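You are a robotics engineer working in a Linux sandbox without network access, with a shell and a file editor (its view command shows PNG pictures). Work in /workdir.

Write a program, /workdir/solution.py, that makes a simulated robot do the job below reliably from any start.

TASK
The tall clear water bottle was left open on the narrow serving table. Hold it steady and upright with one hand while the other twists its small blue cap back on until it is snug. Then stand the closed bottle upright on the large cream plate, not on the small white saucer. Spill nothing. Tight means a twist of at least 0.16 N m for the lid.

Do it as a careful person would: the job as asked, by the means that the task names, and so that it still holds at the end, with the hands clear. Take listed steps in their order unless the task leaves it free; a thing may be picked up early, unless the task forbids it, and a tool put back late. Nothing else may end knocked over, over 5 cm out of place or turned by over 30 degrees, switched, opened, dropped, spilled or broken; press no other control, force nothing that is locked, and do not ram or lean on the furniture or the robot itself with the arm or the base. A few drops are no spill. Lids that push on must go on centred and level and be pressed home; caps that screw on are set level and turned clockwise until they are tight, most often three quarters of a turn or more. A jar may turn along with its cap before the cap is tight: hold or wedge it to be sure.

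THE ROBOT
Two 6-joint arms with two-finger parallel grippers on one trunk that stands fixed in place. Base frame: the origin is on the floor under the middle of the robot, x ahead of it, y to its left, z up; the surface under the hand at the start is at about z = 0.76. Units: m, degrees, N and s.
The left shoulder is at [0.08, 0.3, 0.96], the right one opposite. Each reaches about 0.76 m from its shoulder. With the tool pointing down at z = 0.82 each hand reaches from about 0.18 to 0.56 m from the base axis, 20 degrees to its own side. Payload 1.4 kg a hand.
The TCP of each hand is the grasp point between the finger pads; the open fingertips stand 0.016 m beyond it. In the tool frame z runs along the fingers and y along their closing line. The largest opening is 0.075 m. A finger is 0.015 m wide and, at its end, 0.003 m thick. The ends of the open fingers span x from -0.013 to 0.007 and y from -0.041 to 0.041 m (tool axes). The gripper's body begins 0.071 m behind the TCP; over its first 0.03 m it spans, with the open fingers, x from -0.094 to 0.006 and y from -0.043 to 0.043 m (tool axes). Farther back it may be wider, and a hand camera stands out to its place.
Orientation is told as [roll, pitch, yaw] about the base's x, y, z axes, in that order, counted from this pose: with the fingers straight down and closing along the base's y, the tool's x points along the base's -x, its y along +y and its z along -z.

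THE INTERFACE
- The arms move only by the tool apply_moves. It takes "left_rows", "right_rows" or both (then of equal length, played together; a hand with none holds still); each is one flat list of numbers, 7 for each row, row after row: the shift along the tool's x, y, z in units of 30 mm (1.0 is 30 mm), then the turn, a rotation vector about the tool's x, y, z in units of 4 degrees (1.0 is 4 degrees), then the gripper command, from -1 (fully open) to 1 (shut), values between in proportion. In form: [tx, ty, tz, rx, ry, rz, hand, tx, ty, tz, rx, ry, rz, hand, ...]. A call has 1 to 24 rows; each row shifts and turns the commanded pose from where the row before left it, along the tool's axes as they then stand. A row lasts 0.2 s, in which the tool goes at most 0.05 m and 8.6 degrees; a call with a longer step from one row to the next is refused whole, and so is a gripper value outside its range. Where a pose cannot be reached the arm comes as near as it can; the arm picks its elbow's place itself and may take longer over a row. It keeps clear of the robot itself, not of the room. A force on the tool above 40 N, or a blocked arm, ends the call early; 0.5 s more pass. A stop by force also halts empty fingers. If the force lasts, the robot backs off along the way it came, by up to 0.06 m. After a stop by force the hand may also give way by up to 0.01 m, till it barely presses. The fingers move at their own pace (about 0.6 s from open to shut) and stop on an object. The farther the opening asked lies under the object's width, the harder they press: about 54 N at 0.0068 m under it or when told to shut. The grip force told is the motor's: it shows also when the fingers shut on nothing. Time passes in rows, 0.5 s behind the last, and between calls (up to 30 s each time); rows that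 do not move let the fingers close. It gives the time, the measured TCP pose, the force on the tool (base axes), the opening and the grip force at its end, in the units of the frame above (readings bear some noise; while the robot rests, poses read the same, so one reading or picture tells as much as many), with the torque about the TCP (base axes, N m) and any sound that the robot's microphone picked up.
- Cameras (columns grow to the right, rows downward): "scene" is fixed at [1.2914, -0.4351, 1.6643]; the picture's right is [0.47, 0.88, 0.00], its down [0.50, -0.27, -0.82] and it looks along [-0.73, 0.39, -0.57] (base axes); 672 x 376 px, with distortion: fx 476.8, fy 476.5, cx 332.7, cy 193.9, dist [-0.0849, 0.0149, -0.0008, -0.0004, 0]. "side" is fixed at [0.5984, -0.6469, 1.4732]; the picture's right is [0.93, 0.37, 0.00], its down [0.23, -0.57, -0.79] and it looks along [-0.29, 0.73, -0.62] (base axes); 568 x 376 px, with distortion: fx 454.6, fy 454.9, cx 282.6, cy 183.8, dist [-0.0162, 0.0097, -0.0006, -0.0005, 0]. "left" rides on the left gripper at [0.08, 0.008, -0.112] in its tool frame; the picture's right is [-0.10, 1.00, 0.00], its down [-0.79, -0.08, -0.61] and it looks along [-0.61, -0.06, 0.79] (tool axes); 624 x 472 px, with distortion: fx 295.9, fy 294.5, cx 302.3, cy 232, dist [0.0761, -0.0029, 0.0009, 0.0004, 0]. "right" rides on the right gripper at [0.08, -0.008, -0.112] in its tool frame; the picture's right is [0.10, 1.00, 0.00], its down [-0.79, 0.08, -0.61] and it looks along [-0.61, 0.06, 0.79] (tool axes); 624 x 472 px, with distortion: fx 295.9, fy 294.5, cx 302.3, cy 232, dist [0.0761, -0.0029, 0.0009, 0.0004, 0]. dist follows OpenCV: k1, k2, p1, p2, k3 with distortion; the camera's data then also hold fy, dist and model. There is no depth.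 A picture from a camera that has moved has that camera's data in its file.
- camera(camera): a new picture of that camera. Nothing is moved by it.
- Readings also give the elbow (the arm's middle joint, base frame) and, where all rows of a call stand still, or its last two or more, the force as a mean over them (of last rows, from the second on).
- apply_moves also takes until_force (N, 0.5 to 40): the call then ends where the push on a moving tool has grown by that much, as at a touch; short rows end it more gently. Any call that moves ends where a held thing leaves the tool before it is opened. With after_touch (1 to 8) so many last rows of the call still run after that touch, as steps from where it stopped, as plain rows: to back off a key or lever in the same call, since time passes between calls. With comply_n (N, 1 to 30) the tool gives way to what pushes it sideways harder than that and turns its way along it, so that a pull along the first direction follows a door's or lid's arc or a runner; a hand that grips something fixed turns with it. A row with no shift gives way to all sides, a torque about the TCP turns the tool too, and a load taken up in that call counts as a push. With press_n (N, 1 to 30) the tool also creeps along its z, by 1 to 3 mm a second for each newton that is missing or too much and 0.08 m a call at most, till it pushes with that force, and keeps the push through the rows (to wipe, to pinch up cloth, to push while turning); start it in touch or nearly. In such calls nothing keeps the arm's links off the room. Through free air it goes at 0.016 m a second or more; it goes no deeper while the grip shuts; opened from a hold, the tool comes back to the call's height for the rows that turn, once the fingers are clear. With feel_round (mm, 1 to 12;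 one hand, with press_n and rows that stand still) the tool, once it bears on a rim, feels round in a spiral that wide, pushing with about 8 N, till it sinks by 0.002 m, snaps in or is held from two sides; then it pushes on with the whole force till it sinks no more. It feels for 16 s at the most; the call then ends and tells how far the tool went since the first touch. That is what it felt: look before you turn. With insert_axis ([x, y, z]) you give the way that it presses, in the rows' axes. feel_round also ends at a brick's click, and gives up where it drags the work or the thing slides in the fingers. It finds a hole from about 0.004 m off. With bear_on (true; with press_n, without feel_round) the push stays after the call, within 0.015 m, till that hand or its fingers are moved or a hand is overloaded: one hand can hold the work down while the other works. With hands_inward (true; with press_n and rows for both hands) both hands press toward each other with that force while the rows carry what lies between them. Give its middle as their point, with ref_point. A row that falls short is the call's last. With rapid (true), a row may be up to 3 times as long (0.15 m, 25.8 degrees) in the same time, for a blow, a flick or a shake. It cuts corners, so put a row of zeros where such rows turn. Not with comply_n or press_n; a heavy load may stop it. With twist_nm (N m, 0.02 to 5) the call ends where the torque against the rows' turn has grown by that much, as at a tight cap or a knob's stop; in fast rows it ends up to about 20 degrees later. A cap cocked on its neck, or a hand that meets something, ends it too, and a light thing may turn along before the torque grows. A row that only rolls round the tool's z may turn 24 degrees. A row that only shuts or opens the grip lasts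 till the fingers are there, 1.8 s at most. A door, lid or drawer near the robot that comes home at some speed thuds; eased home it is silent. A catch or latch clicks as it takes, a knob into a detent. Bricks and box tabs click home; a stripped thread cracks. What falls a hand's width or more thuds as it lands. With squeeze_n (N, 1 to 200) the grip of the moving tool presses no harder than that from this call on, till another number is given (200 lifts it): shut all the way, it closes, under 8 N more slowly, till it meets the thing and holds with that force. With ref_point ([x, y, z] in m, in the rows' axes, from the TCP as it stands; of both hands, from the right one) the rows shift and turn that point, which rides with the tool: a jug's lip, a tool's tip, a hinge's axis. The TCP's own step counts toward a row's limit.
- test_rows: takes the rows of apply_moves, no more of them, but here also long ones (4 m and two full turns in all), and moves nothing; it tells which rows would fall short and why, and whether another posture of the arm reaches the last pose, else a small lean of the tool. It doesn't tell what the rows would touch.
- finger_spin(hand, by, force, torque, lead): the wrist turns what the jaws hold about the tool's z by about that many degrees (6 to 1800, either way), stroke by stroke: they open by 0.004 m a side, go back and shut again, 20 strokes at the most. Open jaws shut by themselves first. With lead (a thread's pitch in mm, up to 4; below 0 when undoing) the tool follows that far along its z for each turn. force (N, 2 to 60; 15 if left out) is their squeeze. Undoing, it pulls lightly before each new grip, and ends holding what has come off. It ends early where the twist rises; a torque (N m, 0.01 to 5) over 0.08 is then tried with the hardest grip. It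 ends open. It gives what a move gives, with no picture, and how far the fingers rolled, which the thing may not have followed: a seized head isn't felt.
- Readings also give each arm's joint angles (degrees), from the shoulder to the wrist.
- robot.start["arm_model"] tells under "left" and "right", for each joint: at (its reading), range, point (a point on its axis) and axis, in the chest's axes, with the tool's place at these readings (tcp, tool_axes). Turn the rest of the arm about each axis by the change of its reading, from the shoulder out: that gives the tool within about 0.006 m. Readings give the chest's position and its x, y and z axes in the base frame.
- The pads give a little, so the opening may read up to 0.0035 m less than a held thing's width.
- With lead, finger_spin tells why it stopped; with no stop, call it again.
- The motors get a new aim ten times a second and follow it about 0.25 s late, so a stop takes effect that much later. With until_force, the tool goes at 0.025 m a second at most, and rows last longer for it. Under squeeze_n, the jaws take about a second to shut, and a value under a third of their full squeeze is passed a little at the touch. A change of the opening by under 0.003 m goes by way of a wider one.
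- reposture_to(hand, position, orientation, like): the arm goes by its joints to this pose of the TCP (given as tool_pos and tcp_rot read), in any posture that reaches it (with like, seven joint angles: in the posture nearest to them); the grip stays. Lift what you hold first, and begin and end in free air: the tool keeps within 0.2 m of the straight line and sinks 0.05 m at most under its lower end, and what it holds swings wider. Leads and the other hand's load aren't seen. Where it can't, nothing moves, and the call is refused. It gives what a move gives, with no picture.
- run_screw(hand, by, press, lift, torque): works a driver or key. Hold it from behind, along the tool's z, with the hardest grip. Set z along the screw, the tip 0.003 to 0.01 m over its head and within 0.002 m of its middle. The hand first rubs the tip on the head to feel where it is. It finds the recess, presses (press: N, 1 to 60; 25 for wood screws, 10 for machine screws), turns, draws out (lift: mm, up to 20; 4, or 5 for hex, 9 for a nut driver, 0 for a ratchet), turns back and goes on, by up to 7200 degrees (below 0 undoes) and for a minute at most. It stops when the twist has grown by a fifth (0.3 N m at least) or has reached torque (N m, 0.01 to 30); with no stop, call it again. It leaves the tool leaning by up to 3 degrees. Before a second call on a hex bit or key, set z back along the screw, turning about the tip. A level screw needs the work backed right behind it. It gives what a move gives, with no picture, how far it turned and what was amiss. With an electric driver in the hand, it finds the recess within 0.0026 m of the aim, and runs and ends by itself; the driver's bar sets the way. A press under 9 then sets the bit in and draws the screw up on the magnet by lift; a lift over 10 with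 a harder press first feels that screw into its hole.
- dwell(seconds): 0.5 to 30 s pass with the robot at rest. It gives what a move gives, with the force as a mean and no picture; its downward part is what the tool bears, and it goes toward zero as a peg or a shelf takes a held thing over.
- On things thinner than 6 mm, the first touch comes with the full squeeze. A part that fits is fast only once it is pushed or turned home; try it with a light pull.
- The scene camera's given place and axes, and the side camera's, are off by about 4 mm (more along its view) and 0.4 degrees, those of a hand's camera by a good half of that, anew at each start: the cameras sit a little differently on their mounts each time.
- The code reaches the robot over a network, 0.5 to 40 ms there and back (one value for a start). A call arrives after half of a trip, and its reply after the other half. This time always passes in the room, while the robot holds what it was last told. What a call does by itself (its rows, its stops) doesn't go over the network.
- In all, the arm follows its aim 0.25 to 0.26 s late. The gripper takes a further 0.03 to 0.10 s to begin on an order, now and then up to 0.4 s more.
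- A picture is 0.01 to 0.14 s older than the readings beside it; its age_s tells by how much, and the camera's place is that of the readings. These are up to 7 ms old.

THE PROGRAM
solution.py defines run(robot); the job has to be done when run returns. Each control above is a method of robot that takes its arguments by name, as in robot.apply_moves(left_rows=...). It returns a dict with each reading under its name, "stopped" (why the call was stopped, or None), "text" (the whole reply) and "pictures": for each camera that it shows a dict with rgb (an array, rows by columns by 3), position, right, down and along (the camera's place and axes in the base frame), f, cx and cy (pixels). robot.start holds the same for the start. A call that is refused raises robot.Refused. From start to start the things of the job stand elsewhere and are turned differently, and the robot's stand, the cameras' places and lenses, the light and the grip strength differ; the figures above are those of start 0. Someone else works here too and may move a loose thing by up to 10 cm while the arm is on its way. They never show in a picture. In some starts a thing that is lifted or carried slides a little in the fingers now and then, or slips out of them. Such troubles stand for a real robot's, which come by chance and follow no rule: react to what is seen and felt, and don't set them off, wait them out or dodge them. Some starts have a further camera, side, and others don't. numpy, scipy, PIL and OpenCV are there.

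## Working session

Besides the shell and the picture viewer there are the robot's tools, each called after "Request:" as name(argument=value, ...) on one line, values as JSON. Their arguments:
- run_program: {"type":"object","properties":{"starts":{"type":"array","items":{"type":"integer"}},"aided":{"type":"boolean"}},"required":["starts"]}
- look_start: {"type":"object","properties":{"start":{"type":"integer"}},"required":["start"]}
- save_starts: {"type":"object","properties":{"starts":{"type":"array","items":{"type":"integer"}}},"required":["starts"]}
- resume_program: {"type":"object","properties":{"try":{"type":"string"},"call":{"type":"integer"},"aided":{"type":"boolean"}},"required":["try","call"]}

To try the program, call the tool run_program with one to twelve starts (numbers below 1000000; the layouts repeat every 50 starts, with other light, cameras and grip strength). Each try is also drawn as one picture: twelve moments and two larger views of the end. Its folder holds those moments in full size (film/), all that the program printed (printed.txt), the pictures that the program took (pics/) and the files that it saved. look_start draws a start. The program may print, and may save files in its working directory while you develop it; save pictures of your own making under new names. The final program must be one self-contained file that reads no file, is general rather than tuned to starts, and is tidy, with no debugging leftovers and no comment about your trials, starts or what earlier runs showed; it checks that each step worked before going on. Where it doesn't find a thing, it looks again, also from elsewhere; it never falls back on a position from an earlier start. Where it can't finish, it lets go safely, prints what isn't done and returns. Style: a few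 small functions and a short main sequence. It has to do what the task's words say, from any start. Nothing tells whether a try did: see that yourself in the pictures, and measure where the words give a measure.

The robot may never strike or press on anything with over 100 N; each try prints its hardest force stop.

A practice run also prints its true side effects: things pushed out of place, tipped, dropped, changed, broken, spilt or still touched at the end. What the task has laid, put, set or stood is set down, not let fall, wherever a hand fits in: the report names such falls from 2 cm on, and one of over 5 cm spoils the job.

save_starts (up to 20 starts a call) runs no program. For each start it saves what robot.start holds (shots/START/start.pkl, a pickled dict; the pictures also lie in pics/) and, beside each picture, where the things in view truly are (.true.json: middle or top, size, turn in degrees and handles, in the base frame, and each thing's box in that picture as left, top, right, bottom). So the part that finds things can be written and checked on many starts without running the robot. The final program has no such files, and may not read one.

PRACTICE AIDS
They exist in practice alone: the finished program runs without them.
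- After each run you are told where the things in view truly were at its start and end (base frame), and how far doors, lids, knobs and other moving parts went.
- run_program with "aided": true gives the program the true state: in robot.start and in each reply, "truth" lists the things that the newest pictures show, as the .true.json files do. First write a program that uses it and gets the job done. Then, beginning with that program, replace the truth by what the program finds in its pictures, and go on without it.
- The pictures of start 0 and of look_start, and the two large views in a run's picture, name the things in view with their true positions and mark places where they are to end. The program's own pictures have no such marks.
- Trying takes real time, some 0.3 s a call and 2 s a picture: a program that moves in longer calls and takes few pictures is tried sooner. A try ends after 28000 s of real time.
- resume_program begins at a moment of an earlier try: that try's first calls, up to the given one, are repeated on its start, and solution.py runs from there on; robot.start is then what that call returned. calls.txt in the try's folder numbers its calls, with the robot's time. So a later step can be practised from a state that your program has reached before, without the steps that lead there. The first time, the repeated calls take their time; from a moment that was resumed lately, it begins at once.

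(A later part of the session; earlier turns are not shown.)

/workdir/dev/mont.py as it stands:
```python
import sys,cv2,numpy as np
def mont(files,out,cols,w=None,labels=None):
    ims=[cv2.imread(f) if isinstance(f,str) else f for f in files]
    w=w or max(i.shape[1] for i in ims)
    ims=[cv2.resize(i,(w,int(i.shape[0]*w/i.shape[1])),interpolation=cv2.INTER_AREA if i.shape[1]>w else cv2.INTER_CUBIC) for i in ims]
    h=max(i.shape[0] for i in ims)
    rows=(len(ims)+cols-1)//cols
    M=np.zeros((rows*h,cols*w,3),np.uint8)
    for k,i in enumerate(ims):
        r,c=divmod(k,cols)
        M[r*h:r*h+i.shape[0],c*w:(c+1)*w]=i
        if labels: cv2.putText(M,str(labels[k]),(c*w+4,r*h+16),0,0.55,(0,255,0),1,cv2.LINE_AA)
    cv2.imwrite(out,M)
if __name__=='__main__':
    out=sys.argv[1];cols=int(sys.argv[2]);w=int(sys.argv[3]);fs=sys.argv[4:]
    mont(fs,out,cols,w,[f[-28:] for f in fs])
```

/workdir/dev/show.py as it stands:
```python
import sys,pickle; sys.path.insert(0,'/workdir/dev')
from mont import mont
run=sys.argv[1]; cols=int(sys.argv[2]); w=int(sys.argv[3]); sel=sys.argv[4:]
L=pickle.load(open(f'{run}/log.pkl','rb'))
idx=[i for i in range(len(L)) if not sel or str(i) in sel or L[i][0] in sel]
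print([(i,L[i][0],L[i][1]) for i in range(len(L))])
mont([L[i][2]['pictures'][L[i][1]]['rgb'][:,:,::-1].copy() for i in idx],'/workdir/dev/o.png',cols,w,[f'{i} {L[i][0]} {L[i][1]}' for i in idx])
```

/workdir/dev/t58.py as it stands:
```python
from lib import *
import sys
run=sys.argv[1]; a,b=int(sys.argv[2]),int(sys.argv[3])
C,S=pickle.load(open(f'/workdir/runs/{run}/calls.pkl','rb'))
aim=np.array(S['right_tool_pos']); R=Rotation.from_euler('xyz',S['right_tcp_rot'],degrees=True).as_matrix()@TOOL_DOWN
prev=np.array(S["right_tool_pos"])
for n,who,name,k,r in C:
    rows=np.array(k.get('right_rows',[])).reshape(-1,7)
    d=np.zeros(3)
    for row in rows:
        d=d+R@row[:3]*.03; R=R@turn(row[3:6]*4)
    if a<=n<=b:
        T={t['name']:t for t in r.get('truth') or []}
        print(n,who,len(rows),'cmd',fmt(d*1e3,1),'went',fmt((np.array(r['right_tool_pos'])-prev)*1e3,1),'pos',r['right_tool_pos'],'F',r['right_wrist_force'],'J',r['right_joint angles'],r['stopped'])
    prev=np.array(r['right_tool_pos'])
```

Request:
run_program(starts=[3603,268,478,449,424,463,96,1101,403,440,3213,272], aided=true)

```text
start 3603: the program ran to its end; ended at 547 s after 426 calls; force stops 0; side effects: none; picture: runs/069_start3603/film.png
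truly, at the start (base frame, m): water bottle middle [0.526, -0.334, 0.866], turned -32.0 degrees; side plate middle [0.442, 0.163, 0.77], turned 81.0 degrees; lid middle [0.48, -0.46, 0.766], turned -90.0 degrees
truly, at the end (base frame, m): water bottle middle [0.445, 0.168, 0.873], turned 55.0 degrees; side plate middle [0.442, 0.163, 0.77], turned 82.0 degrees; lid middle [0.445, 0.168, 0.976], turned 93.0 degrees
[45 p13] SLID 65 49.0 B[509,-334,868]t5 C[480,-460,766]t0y-90
Trouble: the bottle slipped in the hand
[91 p27] watch 0.48 40.2 0.0 true 3.7
[93 p27] SLID 54 61.6 B[516,-309,867]t2 C[480,-460,766]t0y-90
Trouble: the bottle slipped in the hand
[137 p41] watch 0.46 1.4 0.0 true 2.2
[139 p41] SLID 48 61.6 B[512,-281,867]t1 C[480,-460,766]t0y-90
Trouble: the bottle slipped in the hand
[188 p56] watch 0.45 14.9 0.0 true 2.1
[190 p57] watch 0.44 14.5 0.0 true 2.6
[192 p58] watch 0.46 14.0 0.0 true 2.8
[194 p59] watch 0.42 2.4 0.0 true 3.1
[205 p62] hover left None B[444,-177,866]t0 C[480,-460,766]t0y-90
[245 p69] cap grip 74 30.5 3.2 -0.6 -0.5 B[444,-178,867]t0 C[481,-457,767]t0y-91
Trouble: forced
[273 p74] put back B[444,-178,866]t0 C[480,-459,767]t1y-91
[298 p78] cap grip 74 30.5 2.0 -0.1 -0.4 B[444,-178,867]t0 C[483,-458,767]t1y-92
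[328 p84] SEATED after 2 want [1.0,0.0] B[445,-178,867]t1 C[444,-176,973]t1y-58
[380 p93] stroke True 20.38 [-0.12,0.28,0.35,0.32,0.34,0.46] 31.1 B[442,-181,867]t2 C[441,-184,971]t2y30
The cap is tight after 275 degrees, with 0.46 N m at the wrist.
[397 p100] watch 0.77 10.3 0.0 true 5.0
[417 p109] end 1.01 [-1.300,2.100] [3,5] B[445,168,873]t0 C[445,168,976]t0y93
[422 p111] check False [-6,-1] [-10,-10] [-0,-4]
[426 p113] time 547.1
Done: the closed bottle stands on the plate.

start 268: the program ran to its end; ended at 1885 s after 1495 calls; force stops 0; side effects: none; picture: runs/069_start268/film.png
truly, at the start (base frame, m): water bottle middle [0.532, -0.336, 0.866], turned 174.0 degrees; side plate middle [0.576, 0.184, 0.77], turned 154.0 degrees; lid middle [0.48, -0.483, 0.766], turned -90.0 degrees
truly, at the end (base frame, m): water bottle middle [0.569, 0.181, 0.873], turned -130.0 degrees; side plate middle [0.576, 0.184, 0.77], turned 154.0 degrees; lid middle [0.569, 0.181, 0.976], turned -30.0 degrees
the neck
[507 p118] put back B[507,-150,866]t0 C[539,-350,767]t180y44
[532 p122] cap grip 62 30.4 2.9 -5.0 0.1 B[507,-150,866]t0 C[539,-352,767]t180y44
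Trouble: the cap did not go onto the neck
[604 p138] put back B[507,-150,866]t0 C[544,-349,768]t180y44
[628 p142] cap grip 62 30.1 0.8 -2.5 0.2 B[507,-150,866]t0 C[547,-350,767]t178y44
Trouble: the cap did not go onto the neck
[700 p158] put back B[507,-150,866]t0 C[549,-346,767]t179y45
[724 p162] cap grip 62 30.4 2.8 -4.8 0.7 B[507,-150,866]t0 C[551,-347,767]t180y45
Trouble: the cap did not go onto the neck
[798 p178] put back B[507,-150,866]t0 C[551,-346,767]t179y44
[824 p182] cap grip 62 30.5 2.1 -4.2 -0.2 B[507,-150,866]t0 C[551,-348,767]t180y44
Trouble: the cap did not go onto the neck
[898 p198] put back B[507,-150,866]t0 C[552,-346,767]t180y44
[924 p202] cap grip 62 30.5 2.1 -4.2 0.9 B[507,-150,866]t0 C[553,-349,767]t180y45
Trouble: the cap did not go onto the neck
[999 p218] put back B[507,-150,866]t0 C[555,-344,767]t178y45
[1025 p222] cap grip 62 30.6 1.8 -3.7 0.3 B[507,-150,866]t0 C[558,-345,767]t178y45
Trouble: the cap did not go onto the neck
[1099 p238] put back B[507,-150,866]t0 C[558,-341,767]t180y44
[1106 p239] cap elsewhere [-2,-0]
[1130 p243] cap grip 62 30.5 0.2 -2.3 -0.1 B[507,-150,866]t0 C[559,-341,767]t180y44
Trouble: the cap did not go onto the neck
[1201 p259] put back B[508,-150,866]t0 C[562,-337,767]t180y45
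[1226 p263] cap grip 62 30.6 0.6 -1.9 0.4 B[507,-150,866]t0 C[563,-339,767]t180y44
Trouble: the cap did not go onto the neck
[1297 p279] put back B[508,-150,866]t0 C[567,-333,767]t180y44
[1301 p279] RESYNC right [-2,9,3]
[1323 p283] cap grip 62 30.3 2.2 -4.1 1.1 B[508,-150,866]t0 C[568,-333,767]t180y44
[1326 p283] TEXT find_neck ['heard: thud', 'stopped in row 8 (right hand): the held thing left the tool;']
Trouble: stopped in row 8 (right hand): the held thing left the tool; the commanded pose is now the measured one
[1355 p292] cap grip 62 30.4 1.5 -0.9 0.2 B[508,-150,866]t0 C[593,-289,767]t1y-172
[1382 p297] SEATED after 1 want [0.8,0.0] B[507,-150,867]t0 C[507,-151,973]t0y-157
[1449 p310] stroke True 47.13 [-0.15,0.23,0.37,0.40,0.44] 30.7 B[508,-150,867]t0 C[508,-149,970]t1y-66
The cap is tight after 267 degrees, with 0.44 N m at the wrist.
[1468 p318] watch 0.7 12.5 0.0 true 10.6
[1486 p326] end 0.99 [-0.300,-1.300] [-7,-3] B[569,181,873]t0 C[569,181,976]t0y-30
[1491 p328] check False [-4,2] [-5,6] [-8,1]
[1495 p330] time 1884.9
Done: the closed bottle stands on the plate.

start 478: the program ran to its end; ended at 392 s after 307 calls; force stops 0; side effects: none; picture: runs/069_start478/film.png
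truly, at the start (base frame, m): water bottle middle [0.543, -0.504, 0.866], turned 117.0 degrees; side plate middle [0.457, 0.17, 0.77], turned -24.0 degrees; lid middle [0.48, -0.587, 0.766], turned -90.0 degrees
truly, at the end (base frame, m): water bottle middle [0.45, 0.166, 0.873], turned -168.0 degrees; side plate middle [0.457, 0.17, 0.77], turned -24.0 degrees; lid middle [0.45, 0.166, 0.976], turned 100.0 degrees
[35 p14] hover right None B[543,-504,866]t0 C[480,-587,766]t0y-90
[57 p20] watch 0.44 4.3 0.0 true 1.1
[59 p21] watch 0.48 10.4 0.0 true 7.1
[80 p29] hover left [51,-26,0] B[473,-194,866]t0 C[480,-587,766]t0y-90
[127 p42] cap grip 74 30.5 4.6 -0.5 0.0 B[427,-174,867]t1 C[478,-590,767]t0y-90
Trouble: forced
[157 p47] put back B[426,-175,867]t1 C[482,-585,767]t2y-89
[181 p51] cap grip 74 30.7 4.9 -0.6 -0.1 B[426,-175,867]t0 C[482,-586,767]t0y-89
[203 p56] SEATED after 1 want [0.8,0.0] B[427,-175,867]t0 C[427,-175,973]t1y-35
[262 p67] stroke True 20.36 [-0.12,0.19,0.33,0.38,0.34,0.31,0.54] 30.9 B[424,-178,868]t3 C[424,-184,971]t3y51
The cap is tight after 277 degrees, with 0.54 N m at the wrist.
[279 p74] watch 0.6 10.4 0.2 true 8.1
[298 p83] end 1.0 [2.700,-1.400] [-7,-4] B[450,166,873]t0 C[450,166,976]t0y100
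[303 p85] check False [-1,-2] [-9,-1] [-15,-3]
[307 p87] time 392.4
Done: the closed bottle stands on the plate.

start 449: the program ran to its end; ended at 457 s after 387 calls; force stops 0; side effects: none; picture: runs/069_start449/film.png
truly, at the start (base frame, m): water bottle middle [0.524, -0.267, 0.866], turned -38.0 degrees; side plate middle [0.569, 0.377, 0.77], turned -44.0 degrees; lid middle [0.63, -0.229, 0.766], turned -90.0 degrees
truly, at the end (base frame, m): water bottle middle [0.578, 0.381, 0.873], turned 27.0 degrees; side plate middle [0.569, 0.377, 0.77], turned -44.0 degrees; lid middle [0.578, 0.381, 0.976], turned 64.0 degrees
[44 p12] SLID 73 37.9 B[518,-271,868]t6 C[630,-229,766]t0y-90
Trouble: the bottle slipped in the hand
[87 p26] watch 0.85 11.1 0.0 true 8.5
[151 p44] cap grip 50 30.2 1.1 -2.0 1.2 B[527,-89,867]t1 C[631,-232,767]t0y-90
Trouble: forced
[175 p49] put back B[528,-89,867]t0 C[631,-228,767]t0y-91
[199 p53] cap grip 50 30.5 2.4 -3.0 0.3 B[528,-89,867]t0 C[632,-232,767]t0y-91
[222 p58] SEATED after 1 want [0.8,0.0] B[528,-89,867]t0 C[528,-88,973]t0y-74
[334 p77] stroke True 22.94 [-0.17,0.33,0.34,0.34,0.38,0.49] 30.7 B[530,-86,867]t1 C[530,-85,970]t1y15
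The cap is tight after 269 degrees, with 0.49 N m at the wrist.
[347 p82] watch 0.77 8.9 -0.4 true 7.3
[363 p90] watch 0.83 17.4 8.9 true 14.7
[378 p97] end 1.04 [-3.200,-1.000] [9,4] B[578,381,873]t0 C[578,381,976]t0y64
[383 p99] check False [-2,1] [-3,-0] [7,3]
[387 p101] time 456.5
Done: the closed bottle stands on the plate.

start 424: the program ran to its end; ended at 404 s after 384 calls; force stops 0; side effects: none; picture: runs/069_start424/film.png
truly, at the start (base frame, m): water bottle middle [0.575, 0.04, 0.866], turned 93.0 degrees; side plate middle [0.364, 0.363, 0.77], turned 55.0 degrees; cloth napkin middle [0.724, 0.369, 0.768]; lid middle [0.669, -0.061, 0.766], turned -45.0 degrees; paper tissue middle [0.498, 0.655, 0.763]
truly, at the end (base frame, m): water bottle middle [0.365, 0.357, 0.873], turned 167.0 degrees; side plate middle [0.364, 0.363, 0.77], turned 55.0 degrees; lid middle [0.365, 0.357, 0.976], turned 139.0 degrees
[68 p20] cap grip 42 30.5 4.1 -1.0 0.3 B[525,77,867]t0 C[670,-63,767]t0y-46
Trouble: forced
[98 p25] put back B[526,77,867]t0 C[669,-59,767]t1y-42
[121 p29] cap grip 42 30.3 4.3 -0.7 1.1 B[526,77,866]t0 C[670,-60,767]t0y-42
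[144 p34] SEATED after 1 want [0.8,0.0] B[526,76,867]t0 C[526,76,973]t0y-23
[341 p67] stroke True 29.51 [-0.12,0.22,0.34,0.31,0.39,0.35,0.37,0.38,0.65] 30.2 B[527,78,867]t0 C[527,78,970]t0y65
The cap is tight after 275 degrees, with 0.65 N m at the wrist.
[375 p82] end 1.03 [3.800,-2.700] [1,-6] B[365,357,873]t0 C[365,357,976]t0y139
[380 p84] check False [1,4] [-4,0] [-4,-10]
[384 p86] time 404.5
Done: the closed bottle stands on the plate.

start 463: the program ran to its end; ended at 417 s after 354 calls; force stops 0; side effects: none; picture: runs/069_start463/film.png
truly, at the start (base frame, m): water bottle middle [0.29, 0.161, 0.866], turned 62.0 degrees; side plate middle [0.041, 0.595, 0.77], turned -178.0 degrees; lid middle [0.52, 0.088, 0.766], turned -45.0 degrees; cloth napkin middle [0.724, 0.369, 0.768]; paper tissue middle [0.498, 0.655, 0.763]
truly, at the end (base frame, m): water bottle middle [0.043, 0.591, 0.873], turned -135.0 degrees; side plate middle [0.041, 0.595, 0.77], turned -178.0 degrees; lid middle [0.043, 0.591, 0.976], turned -108.0 degrees
[103 p27] cap grip 42 30.2 3.0 -0.9 0.1 B[420,163,867]t0 C[522,86,767]t1y-44
Trouble: forced
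[133 p32] put back B[420,162,867]t0 C[522,87,767]t1y-44
[158 p36] cap grip 42 30.3 2.5 0.0 0.1 B[421,162,867]t0 C[524,85,767]t0y-43
[191 p42] SEATED after 2 want [0.8,0.0] B[421,162,867]t0 C[421,162,973]t1y-28
[294 p59] stroke True 22.73 [-0.12,0.19,0.39,0.27,0.36,0.41,0.36,0.51] 30.4 B[420,159,867]t2 C[421,156,971]t2y61
The cap is tight after 277 degrees, with 0.51 N m at the wrist.
[305 p63] watch 0.43 11.4 0.0 true 0.6
[344 p82] end 0.98 [0.500,0.100] [2,-4] B[43,591,873]t0 C[43,591,976]t0y-108
[350 p84] check False [0,-3] [-2,-2] [0,-3]
[354 p86] time 416.7
Done: the closed bottle stands on the plate.

start 96: the program ran to its end; ended at 390 s after 341 calls; force stops 0; side effects: none; picture: runs/069_start96/film.png
truly, at the start (base frame, m): water bottle middle [0.467, 0.014, 0.866], turned -110.0 degrees; side plate middle [0.124, 0.58, 0.77], turned -2.0 degrees; lid middle [0.617, 0.062, 0.766], turned -45.0 degrees; cloth napkin middle [0.759, 0.405, 0.768]; paper tissue middle [0.533, 0.69, 0.763]
truly, at the end (base frame, m): water bottle middle [0.137, 0.555, 0.873], turned 51.0 degrees; side plate middle [0.124, 0.58, 0.77], turned -2.0 degrees; lid middle [0.137, 0.555, 0.976], turned -173.0 degrees
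[76 p21] cap grip 42 30.4 1.4 -0.7 -0.2 B[393,93,866]t0 C[618,61,767]t0y-45
Trouble: forced
[100 p26] put back B[393,93,866]t0 C[614,65,767]t1y-45
[127 p30] cap grip 42 30.6 1.6 -0.3 -0.1 B[393,93,866]t0 C[616,63,767]t0y-45
[153 p36] SEATED after 2 want [0.8,0.0] B[393,92,866]t0 C[393,92,973]t0y-30
[281 p57] stroke True 52.38 [-0.12,0.26,0.34,0.32,0.29,0.39,0.39,0.50] 31.0 B[395,94,867]t1 C[396,96,970]t1y60
The cap is tight after 271 degrees, with 0.50 N m at the wrist.
[294 p62] watch 0.61 7.9 -1.6 true 2.4
[331 p80] end 1.0 [0.300,-0.500] [13,-25] B[137,555,873]t0 C[137,555,976]t0y-173
[337 p82] check False [1,-2] [-2,4] [10,-19]
[341 p84] time 389.6
Done: the closed bottle stands on the plate.

start 1101: the program ran to its end; ended at 307 s after 246 calls; force stops 0; side effects: none; picture: runs/069_start1101/film.png
truly, at the start (base frame, m): water bottle middle [0.442, -0.275, 0.866], turned 6.0 degrees; side plate middle [0.414, 0.141, 0.77], turned 5.0 degrees; lid middle [0.438, -0.34, 0.766], turned -90.0 degrees
truly, at the end (base frame, m): water bottle middle [0.411, 0.145, 0.873], turned 72.0 degrees; side plate middle [0.414, 0.141, 0.77], turned 5.0 degrees; lid middle [0.411, 0.145, 0.976], turned 95.0 degrees
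[69 p20] cap grip 78 30.9 3.3 -4.8 -0.2 B[408,-183,867]t1 C[438,-335,767]t0y-90
Trouble: forced
[93 p25] put back B[409,-183,867]t1 C[437,-338,767]t1y-83
[113 p29] cap grip 78 30.5 1.8 -4.0 0.2 B[409,-183,867]t0 C[437,-333,767]t0y-82
[148 p37] SEATED after 4 want [-1.0,0.0] B[409,-183,867]t1 C[409,-182,973]t1y-59
[202 p46] stroke True 4.02 [-0.10,0.22,0.33,0.46] 30.7 B[406,-185,867]t2 C[404,-184,971]t2y29
The cap is tight after 282 degrees, with 0.46 N m at the wrist.
[237 p61] end 1.05 [0.200,0.500] [-3,4] B[411,145,873]t0 C[411,145,976]t0y95
[242 p63] check False [-1,-1] [-2,-9] [-4,-4]
[246 p65] time 307.3
Done: the closed bottle stands on the plate.

start 403: the program ran to its end; ended at 353 s after 293 calls; force stops 0; side effects: none; picture: runs/069_start403/film.png
truly, at the start (base frame, m): water bottle middle [0.526, -0.334, 0.866], turned -32.0 degrees; side plate middle [0.442, 0.163, 0.77], turned 81.0 degrees; lid middle [0.48, -0.46, 0.766], turned -90.0 degrees
truly, at the end (base frame, m): water bottle middle [0.464, 0.16, 0.873], turned 62.0 degrees; side plate middle [0.442, 0.163, 0.77], turned 81.0 degrees; lid middle [0.464, 0.16, 0.976], turned 79.0 degrees
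[47 p14] watch 0.54 -6.0 0.0 true 2.0
[49 p15] watch 0.49 -6.8 0.0 true 2.6
[51 p16] watch 0.44 15.3 0.0 true 2.3
[53 p17] watch 0.45 15.1 0.0 true 3.1
[55 p18] watch 0.4 25.8 0.0 true 4.5
[99 p28] cap grip 74 30.6 2.0 -1.1 -0.1 B[458,-202,867]t0 C[484,-459,767]t1y-90
Trouble: forced
[129 p33] put back B[458,-203,867]t0 C[484,-463,767]t3y-95
[151 p37] cap grip 74 30.7 1.3 -0.9 -0.1 B[458,-203,867]t0 C[485,-460,767]t0y-95
[179 p42] SEATED after 1 want [0.8,0.0] B[458,-203,867]t0 C[458,-203,974]t6y-63
[247 p53] stroke True 32.58 [-0.07,0.22,0.37,0.37,0.39,0.41,0.41,0.45] 30.8 B[455,-208,868]t4 C[455,-215,971]t4y14
The cap is tight after 284 degrees, with 0.45 N m at the wrist.
[257 p56] TEXT bear ['stopped in row 6 (left hand): the arm was blocked; the comma']
[283 p68] end 1.02 [-1.400,2.000] [22,-3] B[464,160,873]t0 C[464,160,976]t0y79
[286 p68] RESYNC left [5,-4,17]
[289 p70] check False [-4,0] [-16,-8] [9,-11]
[293 p72] time 353.2
Done: the closed bottle stands on the plate.

start 440: the program ran to its end; ended at 296 s after 245 calls; force stops 0; side effects: none; picture: runs/069_start440/film.png
truly, at the start (base frame, m): water bottle middle [0.343, -0.111, 0.866], turned -53.0 degrees; side plate middle [0.469, 0.213, 0.77], turned 120.0 degrees; lid middle [0.48, -0.263, 0.766], turned -90.0 degrees; cloth napkin middle [0.823, -0.251, 0.768]
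truly, at the end (base frame, m): water bottle middle [0.486, 0.218, 0.873], turned 4.0 degrees; side plate middle [0.469, 0.213, 0.77], turned 120.0 degrees; lid middle [0.486, 0.218, 0.976], turned 84.0 degrees
[58 p16] cap grip 82 30.7 2.5 -0.8 -0.1 B[344,-111,867]t0 C[481,-265,767]t0y-91
Trouble: forced
[84 p21] put back B[344,-111,867]t0 C[480,-262,767]t1y-91
[105 p25] cap grip 82 30.8 2.2 -0.4 -0.2 B[344,-111,867]t0 C[479,-265,767]t0y-92
[146 p34] SEATED after 5 want [-1.0,0.0] B[344,-112,867]t0 C[344,-112,973]t0y-63
[200 p43] stroke True 5.2 [-0.09,0.25,0.33,0.55] 30.8 B[340,-115,867]t1 C[338,-116,970]t1y24
The cap is tight after 282 degrees, with 0.55 N m at the wrist.
[235 p58] end 1.0 [-0.000,-0.800] [17,5] B[486,218,873]t0 C[486,218,976]t0y84
[238 p58] RESYNC left [-3,4,-6]
[241 p60] check False [10,14] [-8,3] [-2,-6]
[245 p62] time 296.2
Done: the closed bottle stands on the plate.

start 3213: the program ran to its end; ended at 403 s after 326 calls; force stops 0; side effects: none; picture: runs/069_start3213/film.png
truly, at the start (base frame, m): water bottle middle [0.29, 0.161, 0.866], turned 62.0 degrees; side plate middle [0.041, 0.595, 0.77], turned -178.0 degrees; lid middle [0.52, 0.088, 0.766], turned -45.0 degrees; cloth napkin middle [0.724, 0.369, 0.768]; paper tissue middle [0.498, 0.655, 0.763]
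truly, at the end (base frame, m): water bottle middle [0.036, 0.598, 0.873], turned -131.0 degrees; side plate middle [0.041, 0.595, 0.77], turned -178.0 degrees; lid middle [0.036, 0.598, 0.976], turned -104.0 degrees
[49 p15] watch 0.5 9.9 0.0 true 1.1
[51 p16] watch 0.53 9.7 0.0 true 0.5
[53 p17] watch 0.5 8.8 0.0 true 0.8
[99 p27] cap grip 42 30.6 3.6 -1.0 -0.1 B[418,156,867]t0 C[524,85,767]t0y-43
Trouble: forced
[126 p32] put back B[419,155,867]t0 C[525,84,767]t2y-42
[149 p36] cap grip 42 30.4 3.1 -0.5 0.2 B[419,155,867]t0 C[529,79,767]t0y-43
[176 p41] SEATED after 1 want [0.8,0.0] B[419,155,867]t1 C[420,154,973]t1y-28
[266 p57] stroke True 17.88 [-0.20,0.20,0.38,0.34,0.33,0.52] 30.6 B[418,151,868]t3 C[420,145,971]t3y61
The cap is tight after 274 degrees, with 0.52 N m at the wrist.
[275 p60] watch 0.43 -0.7 0.0 true 0.7
[277 p61] watch 0.51 -1.1 0.0 true 1.2
[291 p68] watch 0.52 9.5 0.0 true 1.8
[316 p80] end 0.95 [0.500,-0.100] [-5,3] B[36,598,873]t0 C[36,598,976]t0y-104
[322 p82] check False [-8,3] [2,-2] [5,-2]
[326 p84] time 403.2
Done: the closed bottle stands on the plate.

start 272: the program ran to its end; ended at 318 s after 278 calls; force stops 0; side effects: none; picture: runs/069_start272/film.png
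truly, at the start (base frame, m): water bottle middle [0.51, 0.033, 0.866], turned -123.0 degrees; side plate middle [0.495, 0.46, 0.77], turned -11.0 degrees; lid middle [0.48, -0.155, 0.766], turned -90.0 degrees; cloth napkin middle [0.823, -0.201, 0.768]
truly, at the end (base frame, m): water bottle middle [0.504, 0.458, 0.873], turned -75.0 degrees; side plate middle [0.495, 0.46, 0.77], turned -11.0 degrees; lid middle [0.504, 0.458, 0.976], turned 63.0 degrees
[25 p9] hover left None B[510,33,866]t0 C[480,-155,766]t0y-90
[65 p18] cap grip 42 30.9 3.3 -3.9 0.1 B[509,30,867]t1 C[481,-157,767]t0y-90
Trouble: forced
[93 p23] put back B[509,30,867]t1 C[482,-158,767]t0y-90
[116 p27] cap grip 42 31.0 3.6 -3.8 0.0 B[509,30,867]t1 C[481,-153,767]t0y-90
[141 p32] SEATED after 1 want [0.8,0.0] B[509,30,867]t1 C[508,30,973]t1y-75
[231 p48] stroke True 40.04 [-0.11,0.34,0.36,0.33,0.40,0.37,0.41,0.51] 30.5 B[509,30,867]t1 C[508,31,970]t1y13
The cap is tight after 265 degrees, with 0.51 N m at the wrist.
[269 p65] end 1.01 [-1.200,1.400] [9,-2] B[504,458,873]t0 C[504,458,976]t0y63
[274 p67] check False [7,0] [-1,-4] [0,-7]
[278 p69] time 317.5
Done: the closed bottle stands on the plate.
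```

```bash
cd /workdir/runs/069_start268; grep -n -i "trouble\|text\|cap grip\|put back\|in hand" notes.txt | head -40; sed -n 1,400p notes.txt | awk '/cap hover/{f=1} f' | head -60; sed -n '/p279\] put back/,/p297/p' notes.txt
```

```text
33:[96 p28] cap grip 62 30.4 3.8 -0.9 -0.1 B[507,-150,867]t0 C[480,-484,767]t0y-90
35:[101 p30] in hand 0.88 [-1.2,-0.0,2.0] B[507,-150,867]t0 C[500,-155,1016]t0y-48
36:[106 p31] in hand 0.87 [-0.6,0.3,1.6] B[507,-150,867]t0 C[509,-150,1009]t0y-47
38:[110 p32] in hand 0.88 [-1.1,-0.4,2.3] B[507,-150,867]t0 C[509,-150,993]t0y-47
40:[117 p33] TROUBLE forced B[507,-150,867]t0 C[511,-146,980]t1y-47
41:[119 p33] TEXT put_cap_back ['heard: thud', 'stopped in row 18 (right hand): the held thing left the tool']
42:[119 p33] TROUBLE stopped in row 18 (right hand): the held thing left the tool; the commanded pose is now the measured one B[507,-150,867]t0 C[523,-346,766]t180y50
49:[148 p42] cap grip 62 30.5 1.5 -3.5 0.1 B[507,-150,867]t0 C[523,-347,767]t180y50
51:[153 p44] in hand 0.77 [7.6,2.0,-0.3] B[507,-150,866]t0 C[504,-155,1023]t178y70
52:[157 p45] in hand 0.77 [7.5,2.4,0.1] B[507,-150,866]t0 C[503,-152,1008]t178y70
54:[162 p46] in hand 0.77 [7.3,2.7,-0.6] B[507,-150,866]t0 C[504,-149,996]t178y71
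68:[213 p58] TROUBLE the cap did not go onto the neck B[507,-150,866]t0 C[504,-153,980]t176y69
69:[220 p58] put back B[507,-150,866]t0 C[532,-345,766]t180y45
76:[243 p62] cap grip 62 30.5 0.1 -1.5 -0.1 B[507,-150,866]t0 C[534,-347,767]t179y45
78:[248 p64] in hand 0.73 [7.5,2.4,2.0] B[507,-150,866]t0 C[509,-154,1014]t179y69
79:[252 p65] in hand 0.73 [7.4,2.6,1.5] B[507,-150,866]t0 C[504,-152,1007]t179y70
81:[256 p66] in hand 0.76 [7.2,2.9,1.4] B[507,-150,866]t0 C[507,-150,991]t179y70
95:[304 p78] TROUBLE the cap did not go onto the neck B[507,-150,866]t0 C[504,-153,979]t180y69
96:[311 p78] put back B[507,-150,866]t0 C[541,-343,767]t179y45
104:[337 p82] cap grip 62 30.4 1.5 -3.3 0.8 B[507,-150,866]t0 C[543,-344,767]t177y45
106:[342 p84] in hand 0.84 [7.1,2.8,0.2] B[507,-150,866]t0 C[500,-153,1016]t180y68
107:[347 p85] in hand 0.82 [7.2,2.9,0.4] B[507,-150,866]t0 C[503,-151,1010]t179y69
109:[352 p86] in hand 0.82 [7.3,2.8,0.1] B[507,-150,866]t0 C[503,-151,994]t180y68
123:[403 p98] TROUBLE the cap did not go onto the neck B[507,-150,866]t0 C[509,-151,980]t178y68
124:[410 p98] put back B[507,-150,866]t0 C[540,-347,767]t179y45
131:[434 p102] cap grip 62 30.4 3.1 -5.1 0.8 B[507,-150,866]t0 C[541,-348,767]t180y44
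133:[439 p104] in hand 0.86 [6.2,2.2,-1.5] B[507,-150,866]t0 C[500,-154,1011]t178y68
134:[444 p105] in hand 0.85 [7.3,2.6,-1.9] B[507,-150,866]t0 C[502,-151,1013]t180y69
136:[448 p106] in hand 0.86 [6.4,2.4,-1.6] B[507,-150,866]t0 C[501,-151,997]t180y68
150:[500 p118] TROUBLE the cap did not go onto the neck B[507,-150,866]t0 C[507,-150,980]t179y68
151:[507 p118] put back B[507,-150,866]t0 C[539,-350,767]t180y44
158:[532 p122] cap grip 62 30.4 2.9 -5.0 0.1 B[507,-150,866]t0 C[539,-352,767]t180y44
160:[537 p124] in hand 0.85 [7.3,2.8,0.0] B[507,-150,866]t0 C[500,-156,1013]t179y68
161:[542 p125] in hand 0.83 [7.4,2.4,-0.4] B[507,-150,866]t0 C[504,-151,1013]t179y68
163:[547 p126] in hand 0.83 [7.3,2.6,-0.5] B[507,-150,866]t0 C[501,-151,997]t180y69
177:[597 p138] TROUBLE the cap did not go onto the neck B[507,-150,866]t0 C[507,-153,980]t179y69
178:[604 p138] put back B[507,-150,866]t0 C[544,-349,768]t180y44
185:[628 p142] cap grip 62 30.1 0.8 -2.5 0.2 B[507,-150,866]t0 C[547,-350,767]t178y44
187:[633 p144] in hand 0.7 [7.7,1.8,1.1] B[507,-150,866]t0 C[507,-153,1014]t175y69
188:[638 p145] in hand 0.68 [7.7,1.7,1.0] B[507,-150,866]t0 C[505,-151,1007]t174y69
[83 p25] cap hover 62
[84 p26] cap 0.88 [1,1,-3] [2.700,-4.000] 62 B[507,-150,867]t0 C[480,-483,766]t0y-90
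[88 p27] cap 0.82 [2,-0,-2] [0.800,-1.900] 62 B[507,-150,867]t0 C[480,-483,766]t0y-90
[91 p28] cap 0.77 [-0,1,-0] [-0.000,-3.400] 62 B[507,-150,867]t0 C[480,-483,766]t0y-90
[95 p28] cap low [-0,-1,3] B[507,-150,867]t0 C[480,-483,766]t0y-90
[96 p28] cap grip 62 30.4 3.8 -0.9 -0.1 B[507,-150,867]t0 C[480,-484,767]t0y-90
[100 p29] neck 0.86 [7.0,4.4,1.2] [-1,-1,0] B[507,-150,867]t0 C[500,-155,1016]t0y-48
[101 p30] in hand 0.88 [-1.2,-0.0,2.0] B[507,-150,867]t0 C[500,-155,1016]t0y-48
[106 p31] in hand 0.87 [-0.6,0.3,1.6] B[507,-150,867]t0 C[509,-150,1009]t0y-47
[106 p31] neck_open 0.86 [0.7,0.0,-0.8]
[110 p32] in hand 0.88 [-1.1,-0.4,2.3] B[507,-150,867]t0 C[509,-150,993]t0y-47
[110 p32] neck_open 0.88 [-0.9,-0.5,1.1]
[117 p33] TROUBLE forced B[507,-150,867]t0 C[511,-146,980]t1y-47
[119 p33] TEXT put_cap_back ['heard: thud', 'stopped in row 18 (right hand): the held thing left the tool']
[119 p33] TROUBLE stopped in row 18 (right hand): the held thing left the tool; the commanded pose is now the measured one B[507,-150,867]t0 C[523,-346,766]t180y50
[131 p39] cap 0.96 [5,-1,8] [2.500,0.000] 62 B[507,-150,867]t0 C[523,-346,766]t180y50
[132 p39] cap hover 62
[133 p40] cap 0.95 [-1,-0,-2] [3.900,2.300] 62 B[507,-150,867]t0 C[523,-346,766]t180y50
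[136 p41] cap 0.95 [1,0,-2] [3.100,0.800] 62 B[507,-150,867]t0 C[523,-346,766]t180y50
[141 p42] cap 0.95 [0,0,-1] [3.100,1.300] 62 B[507,-150,867]t0 C[523,-346,766]t180y50
[147 p42] cap low [0,1,-2] B[507,-150,867]t0 C[523,-346,766]t180y50
[148 p42] cap grip 62 30.5 1.5 -3.5 0.1 B[507,-150,867]t0 C[523,-347,767]t180y50
[152 p43] neck 0.86 [5.8,3.6,-2.0] [-0,-2,3] B[507,-150,866]t0 C[504,-155,1023]t178y70
[153 p44] in hand 0.77 [7.6,2.0,-0.3] B[507,-150,866]t0 C[504,-155,1023]t178y70
[157 p45] in hand 0.77 [7.5,2.4,0.1] B[507,-150,866]t0 C[503,-152,1008]t178y70
[157 p45] neck_open 0.86 [1.3,0.7,-0.8]
[162 p46] in hand 0.77 [7.3,2.7,-0.6] B[507,-150,866]t0 C[504,-149,996]t178y71
[162 p46] neck_open 0.85 [0.6,-1.4,-0.8]
[169 p47] rest 0.82 off [1.8,1.7] true [-0.6,1.3] moved [2.1,0.9,-2.0] B[507,-150,867]t0 C[506,-149,980]t176y71
[173 p48] rest 0.83 off [0.5,-0.5] true [-2.5,-1.3] moved [-0.3,0.1,0.5] B[507,-150,866]t0 C[505,-152,980]t177y71
[177 p49] rest 0.81 off [2.0,0.3] true [-1.3,-0.6] moved [-0.6,-0.3,0.2] B[507,-150,866]t0 C[506,-151,980]t177y71
[181 p50] rest 0.83 off [3.4,-0.8] true [0.6,-1.3] moved [0.4,0.0,-0.3] B[507,-150,866]t0 C[508,-151,980]t177y71
[185 p51] rest 0.84 off [0.3,0.8] true [-1.9,0.6] moved [0.8,-0.0,-3.6] B[507,-150,867]t0 C[505,-150,980]t175y70
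[190 p52] rest 0.85 off [2.6,-1.1] true [-0.3,-0.9] moved [-1.0,-0.4,-1.4] B[507,-150,867]t0 C[507,-151,980]t175y69
[193 p53] rest 0.85 off [-1.0,0.4] true [-3.2,0.0] moved [-0.2,0.3,0.1] B[507,-150,867]t0 C[504,-151,980]t176y69
[197 p54] rest 0.86 off [3.4,-0.4] true [0.6,-1.3] moved [-0.6,-0.6,0.4] B[507,-150,866]t0 C[508,-151,980]t176y69
[200 p55] rest 0.85 off [1.5,-0.1] true [-1.3,-0.6] moved [0.5,0.3,-0.3] B[507,-150,866]t0 C[506,-151,980]t176y69
[205 p56] rest 0.85 off [2.8,0.8] true [0.3,0.9] moved [-1.7,-0.5,1.0] B[507,-150,866]t0 C[507,-149,980]t176y69
[209 p57] rest 0.85 off [0.3,-1.5] true [-2.5,-1.3] moved [1.1,0.2,-0.8] B[507,-150,866]t0 C[505,-152,980]t176y69
[213 p58] rest 0.85 off [-1.8,-1.6] true [-3.8,-1.9] moved [-0.8,0.1,0.5] B[507,-150,866]t0 C[504,-153,980]t176y69
[213 p58] TROUBLE the cap did not go onto the neck B[507,-150,866]t0 C[504,-153,980]t176y69
[220 p58] put back B[507,-150,866]t0 C[532,-345,766]t180y45
[227 p59] cap 0.96 [12,1,10] [5.400,2.100] 62 B[507,-150,866]t0 C[532,-345,766]t180y45
[228 p59] cap hover 62
[229 p60] cap 0.95 [2,-0,-4] [4.900,2.100] 62 B[507,-150,866]t0 C[532,-345,766]t180y45
[232 p61] cap 0.95 [1,-0,-2] [3.800,1.600] 62 B[507,-150,866]t0 C[532,-345,766]t180y45
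[236 p62] cap 0.95 [0,0,-1] [3.200,1.600] 62 B[507,-150,866]t0 C[532,-345,766]t180y45
[242 p62] cap low [-1,0,-1] B[507,-150,866]t0 C[532,-345,766]t180y45
[243 p62] cap grip 62 30.5 0.1 -1.5 -0.1 B[507,-150,866]t0 C[534,-347,767]t179y45
[247 p63] neck 0.86 [6.7,4.0,-2.2] [4,-1,-6] B[507,-150,866]t0 C[509,-154,1013]t179y69
[248 p64] in hand 0.73 [7.5,2.4,2.0] B[507,-150,866]t0 C[509,-154,1014]t179y69
[252 p65] in hand 0.73 [7.4,2.6,1.5] B[507,-150,866]t0 C[504,-152,1007]t179y70
[252 p65] neck_open 0.86 [1.7,1.2,-1.9]
[256 p66] in hand 0.76 [7.2,2.9,1.4] B[507,-150,866]t0 C[507,-150,991]t179y70
[256 p66] neck_open 0.86 [-1.8,-0.8,1.4]
[261 p67] rest 0.81 off [2.8,4.4] true [0.3,4.1] moved [2.5,1.0,-1.7] B[507,-150,866]t0 C[506,-146,980]t178y70
[265 p68] rest 0.85 off [1.4,-0.9] true [-1.3,-0.6] moved [-0.2,-1.0,-7.0] B[507,-150,867]t0 C[506,-151,980]t176y69
[270 p69] rest 0.86 off [0.6,0.6] true [-0.9,0.3] moved [-0.2,0.4,-3.2] B[507,-150,867]t0 C[506,-150,979]t180y69
[273 p70] rest 0.86 off [3.9,1.1] true [1.3,0.6] moved [-0.1,-0.2,0.5] B[507,-150,867]t0 C[508,-149,979]t180y69
[276 p71] rest 0.87 off [1.8,-0.9] true [-0.3,-0.9] moved [-0.3,-0.3,0.5] B[507,-150,866]t0 C[507,-151,980]t179y69
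[1297 p279] put back B[508,-150,866]t0 C[567,-333,767]t180y44
[1301 p279] RESYNC right [-2,9,3]
[1305 p280] cap 0.96 [10,8,8] [3.900,2.400] 62 B[508,-150,866]t0 C[567,-333,766]t180y44
[1306 p280] cap hover 62
[1307 p281] cap 0.96 [1,0,-3] [2.800,1.700] 62 B[508,-150,866]t0 C[567,-333,766]t180y44
[1311 p282] cap 0.95 [-0,-1,-2] [2.700,2.300] 62 B[508,-150,866]t0 C[567,-333,766]t180y44
[1316 p283] cap 0.95 [0,0,-0] [2.100,1.900] 62 B[508,-150,866]t0 C[567,-333,766]t180y44
[1322 p283] cap low [0,0,-2] B[508,-150,866]t0 C[567,-333,766]t180y44
[1323 p283] cap grip 62 30.3 2.2 -4.1 1.1 B[508,-150,866]t0 C[568,-333,767]t180y44
[1326 p283] TEXT find_neck ['heard: thud', 'stopped in row 8 (right hand): the held thing left the tool;']
[1326 p283] TROUBLE stopped in row 8 (right hand): the held thing left the tool; the commanded pose is now the measured one B[508,-150,866]t0 C[590,-289,766]t0y-172
[1339 p289] cap 0.88 [8,1,5] [-0.600,4.300] 61 B[508,-150,866]t0 C[590,-289,766]t0y-172
[1340 p289] cap hover 62
[1341 p290] cap 0.92 [2,0,-4] [-4.200,2.000] 61 B[508,-150,866]t0 C[590,-289,766]t0y-172
[1345 p291] cap 0.95 [-2,-0,-0] [-0.500,-0.500] 62 B[508,-150,866]t0 C[590,-289,766]t0y-172
[1349 p292] cap 0.95 [-0,-1,-0] [0.700,-0.600] 62 B[508,-150,866]t0 C[590,-289,766]t0y-172
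[1354 p292] cap low [-1,-1,1] B[508,-150,866]t0 C[590,-289,766]t0y-172
[1355 p292] cap grip 62 30.4 1.5 -0.9 0.2 B[508,-150,866]t0 C[593,-289,767]t1y-172
[1359 p293] neck 0.86 [7.0,4.1,-0.2] [4,-2,-2] B[508,-150,866]t0 C[508,-156,1014]t2y-157
[1360 p294] in hand 0.85 [5.2,1.9,-1.4] B[508,-150,866]t0 C[508,-156,1014]t2y-157
[1365 p295] in hand 0.85 [5.2,2.2,-1.4] B[508,-150,866]t0 C[506,-151,1011]t2y-156
[1365 p295] neck_open 0.85 [-0.1,0.3,0.3]
[1370 p296] in hand 0.86 [5.1,2.0,-1.2] B[508,-150,866]t0 C[505,-151,998]t2y-156
[1370 p296] neck_open 0.86 [0.4,-0.7,0.5]
[1377 p297] rest 0.86 off [1.0,3.8] true [1.3,3.8] moved [-1.2,-0.6,-0.2] B[508,-150,866]t0 C[508,-146,980]t0y-156
```

```bash
cd /workdir/runs; grep -l "left the tool" */notes.txt */printed.txt 2>/dev/null | sort -u; grep -h "left the tool\|heard" */notes.txt | cut -c1-150 | sort | uniq -c | sort -k3 | head -40; ls -d 0[4-6]* | wc -l; cd ../dev; python t58.py 069_start268 116 120;  python t58.py 069_start268 1322 1327
```

```text
007_start5/printed.txt
023_start150/notes.txt
023_start150/printed.txt
023_start152/notes.txt
023_start152/printed.txt
023_start153/notes.txt
023_start153/printed.txt
029_start152/notes.txt
029_start152/printed.txt
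031_start153/notes.txt
031_start153/printed.txt
039_start152/notes.txt
039_start152/printed.txt
039_start153/notes.txt
039_start153/printed.txt
042_start196/notes.txt
042_start196/printed.txt
042_start201/notes.txt
042_start201/printed.txt
047_start259/notes.txt
047_start259/printed.txt
050_start251/notes.txt
050_start251/printed.txt
054_start260/notes.txt
054_start260/printed.txt
054_start269/notes.txt
054_start269/printed.txt
054_start275/notes.txt
054_start275/printed.txt
057_start403/notes.txt
057_start403/printed.txt
059_start429/notes.txt
059_start429/printed.txt
060_start499/notes.txt
060_start499/printed.txt
061_start499/notes.txt
061_start499/printed.txt
064_start199/notes.txt
064_start199/printed.txt
064_start403/notes.txt
064_start403/printed.txt
064_start463/notes.txt
064_start463/printed.txt
065_start199/notes.txt
065_start199/printed.txt
065_start424/notes.txt
065_start424/printed.txt
069_start268/notes.txt
069_start268/printed.txt
      1 [4 p0] TEXT hop ['stopped in row 12 (left hand): the held thing left the tool; the comma']
      1 [46 p12] TEXT bear ['stopped in row 11 (left hand): the held thing left the tool; the comma']
      1 [50 p12] TEXT bear ['stopped in row 9 (left hand): the held thing left the tool; the comman']
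      1 [48 p13] TEXT bear ['stopped in row 6 (left hand): the held thing left the tool; ']
      1 [48 p13] TEXT bear ['stopped in row 6 (left hand): the held thing left the tool; the comman']
      1 [107 p26] TEXT bear ['stopped in row 11 (left hand): the held thing left the tool; the comma']
      1 [93 p26] TEXT bear ['stopped in row 6 (right hand): the held thing left the tool;']
      1 [101 p26] TEXT park ['stopped in row 1 (right hand): the held thing left the tool;']
      1 [101 p26] TROUBLE stopped in row 1 (right hand): the held thing left the tool; the commanded pose is now the measured one B[512,78,867]t1 C[660,-65,76
      1 [1326 p283] TEXT find_neck ['heard: thud', 'stopped in row 8 (right hand): the held thing left the tool;']
      1 [1326 p283] TROUBLE stopped in row 8 (right hand): the held thing left the tool; the commanded pose is now the measured one B[508,-150,866]t0 C[590,-2
      1 [142 p32] TEXT bear ['stopped in row 7 (left hand): the held thing left the tool; the comman']
      1 [173 p32] TEXT regrip ['heard: thud']
      1 [172 p32] TEXT stroke ['the left forearm leant on something, up to 5 N', 'heard: thud']
      1 [119 p33] TEXT put_cap_back ['heard: thud', 'stopped in row 18 (right hand): the held thing left the tool']
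      1 [119 p33] TROUBLE stopped in row 18 (right hand): the held thing left the tool; the commanded pose is now the measured one B[507,-150,867]t0 C[523,-34
      1 [141 p34] TEXT seat_cap ['heard: thud', 'stopped in row 9 (right hand): the held thing left the tool; the comma']
      1 [141 p34] TROUBLE stopped in row 9 (right hand): the held thing left the tool; the commanded pose is now the measured one B[477,-157,866]t0 C[414,-329
      1 [171 p36] TEXT bear ['stopped in row 1 (left hand): the held thing left the tool; the comman']
      1 [158 p36] TEXT bear ['stopped in row 7 (left hand): the held thing left the tool; ']
      1 [182 p40] TEXT bear ['stopped in row 7 (left hand): the held thing left the tool; ']
      1 [215 p42] TEXT bear ['stopped in row 7 (left hand): the held thing left the tool; the comman']
      1 [186 p42] TEXT bear ['stopped in row 8 (left hand): the held thing left the tool; ']
      1 [186 p43] TEXT bear ['stopped in row 8 (left hand): the held thing left the tool; ']
      1 [193 p45] TEXT bear ['stopped in row 8 (left hand): the held thing left the tool; ']
      1 [204 p47] TEXT bear ['stopped in row 8 (left hand): the held thing left the tool; ']
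      1 [232 p49] TEXT put_cap_back ['heard: thud', 'stopped in row 5 (right hand): the held thing left the tool;']
      1 [232 p49] TROUBLE stopped in row 5 (right hand): the held thing left the tool; the commanded pose is now the measured one B[545,-105,866]t0 C[817,-255
      1 [236 p52] TEXT bear ['stopped in row 11 (left hand): the held thing left the tool; the comma']
      1 [221 p53] TEXT park ['heard: thud']
      1 [220 p53] TEXT put_cap_on ['heard: thud', 'stopped in row 4 (right hand): the held thing left the tool; the comma']
      1 [220 p53] TROUBLE stopped in row 4 (right hand): the held thing left the tool; the commanded pose is now the measured one B[522,-154,867]t0 C[294,-385
      1 [233 p54] TEXT bear ['stopped in row 6 (left hand): the held thing left the tool; ']
      1 [248 p55] TEXT bear ['stopped in row 8 (left hand): the held thing left the tool; ']
      1 [284 p56] TEXT bear ['stopped in row 8 (left hand): the held thing left the tool; ']
      1 [256 p61] TEXT regrip ['stopped in row 1 (right hand): the held thing left the tool;']
      1 [290 p67] TEXT bear ['stopped in row 6 (left hand): the held thing left the tool; ']
      1 [298 p69] TEXT bear ['stopped in row 7 (left hand): the held thing left the tool; the comman']
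      1 [312 p74] TEXT seat_cap ['heard: thud', 'stopped in row 18 (right hand): the held thing left the tool; the comm']
      1 [312 p74] TROUBLE stopped in row 18 (right hand): the held thing left the tool; the commanded pose is now the measured one B[445,-179,866]t0 C[405,-24
212
116 land 2 cmd [-0.0,-0.0,-4.0] went [-0.2,0.0,0.1] pos [0.5104, -0.1463, 0.9928] F [3.5, 1.4, 5.8] J [18.8, 28.3, 0.0, 68.4, 53.7, 90.0, 0.4] None
118 put_cap_back 5 cmd [-0.0,-0.0,45.8] went [-0.7,-0.8,38.3] pos [0.5097, -0.1471, 1.0311] F [-8.4, -2.9, -5.7] J [18.8, 31.0, 0.0, 55.1, 64.8, 90.0, 0.3] None
119 put_cap_back 18 cmd [-34.4,-335.7,0.0] went [-29.0,-330.0,-7.6] pos [0.4807, -0.4771, 1.0235] F [1.8, -0.6, 1.5] J [-22.7, 27.9, 0.0, 61.1, 64.1, 90.5, 0.5] stopped in row 18 (right hand): the held thing left the tool; the commanded pose is now the measured one
1322 take_cap 4 cmd [0.0,0.0,-10.1] went [-0.5,0.1,-4.1] pos [0.5623, -0.3324, 0.7789] F [-4.1, 0.0, 4.5] J [-3.7, 46.9, 0.0, 87.4, 17.8, 90.0, 0.1] None
1323 take_cap 1 cmd [-0.0,-0.0,0.0] went [4.0,-0.2,1.1] pos [0.5663, -0.3326, 0.78] F [1.4, 0.8, 2.0] J [-3.6, 46.9, 0.0, 87.5, 16.7, 90.2, -0.1] None
1324 take_cap 7 cmd [-3.9,1.2,55.5] went [-10.9,1.2,34.5] pos [0.5554, -0.3314, 0.8145] F [-0.4, -0.6, -3.6] J [-3.6, 42.5, 0.0, 86.0, 24.7, 90.1, 0.0] None
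1325 put_cap_on 11 cmd [-0.6,-0.8,209.6] went [4.3,-1.1,221.8] pos [0.5597, -0.3325, 1.0363] F [6.6, -0.1, 3.4] J [-3.8, 35.8, 0.0, 47.3, 64.9, 89.8, 0.1] None
1326 find_neck 10 cmd [-60.3,181.3,0.5] went [-34.8,125.9,-6.0] pos [0.5249, -0.2066, 1.0303] F [-2.8, -1.4, -1.1] J [11.1, 31.4, 0.0, 54.6, 65.4, 89.4, 0.2] stopped in row 8 (right hand): the held thing left the tool; the commanded pose is now the measured one
1327 park 11 cmd [-208.0,-203.4,52.4] went [-226.2,-179.7,48.4] pos [0.2987, -0.3863, 1.0787] F [1.3, 0.8, 0.9] J [-19.9, -9.1, 0.0, 89.9, 78.6, 90.0, 0.1] None
```

```bash
cd /workdir/dev; python show.py ../runs/069_start268 4 480 28 30 32 33 41 42 44 47 >/dev/null
```

```text
(no output)
```

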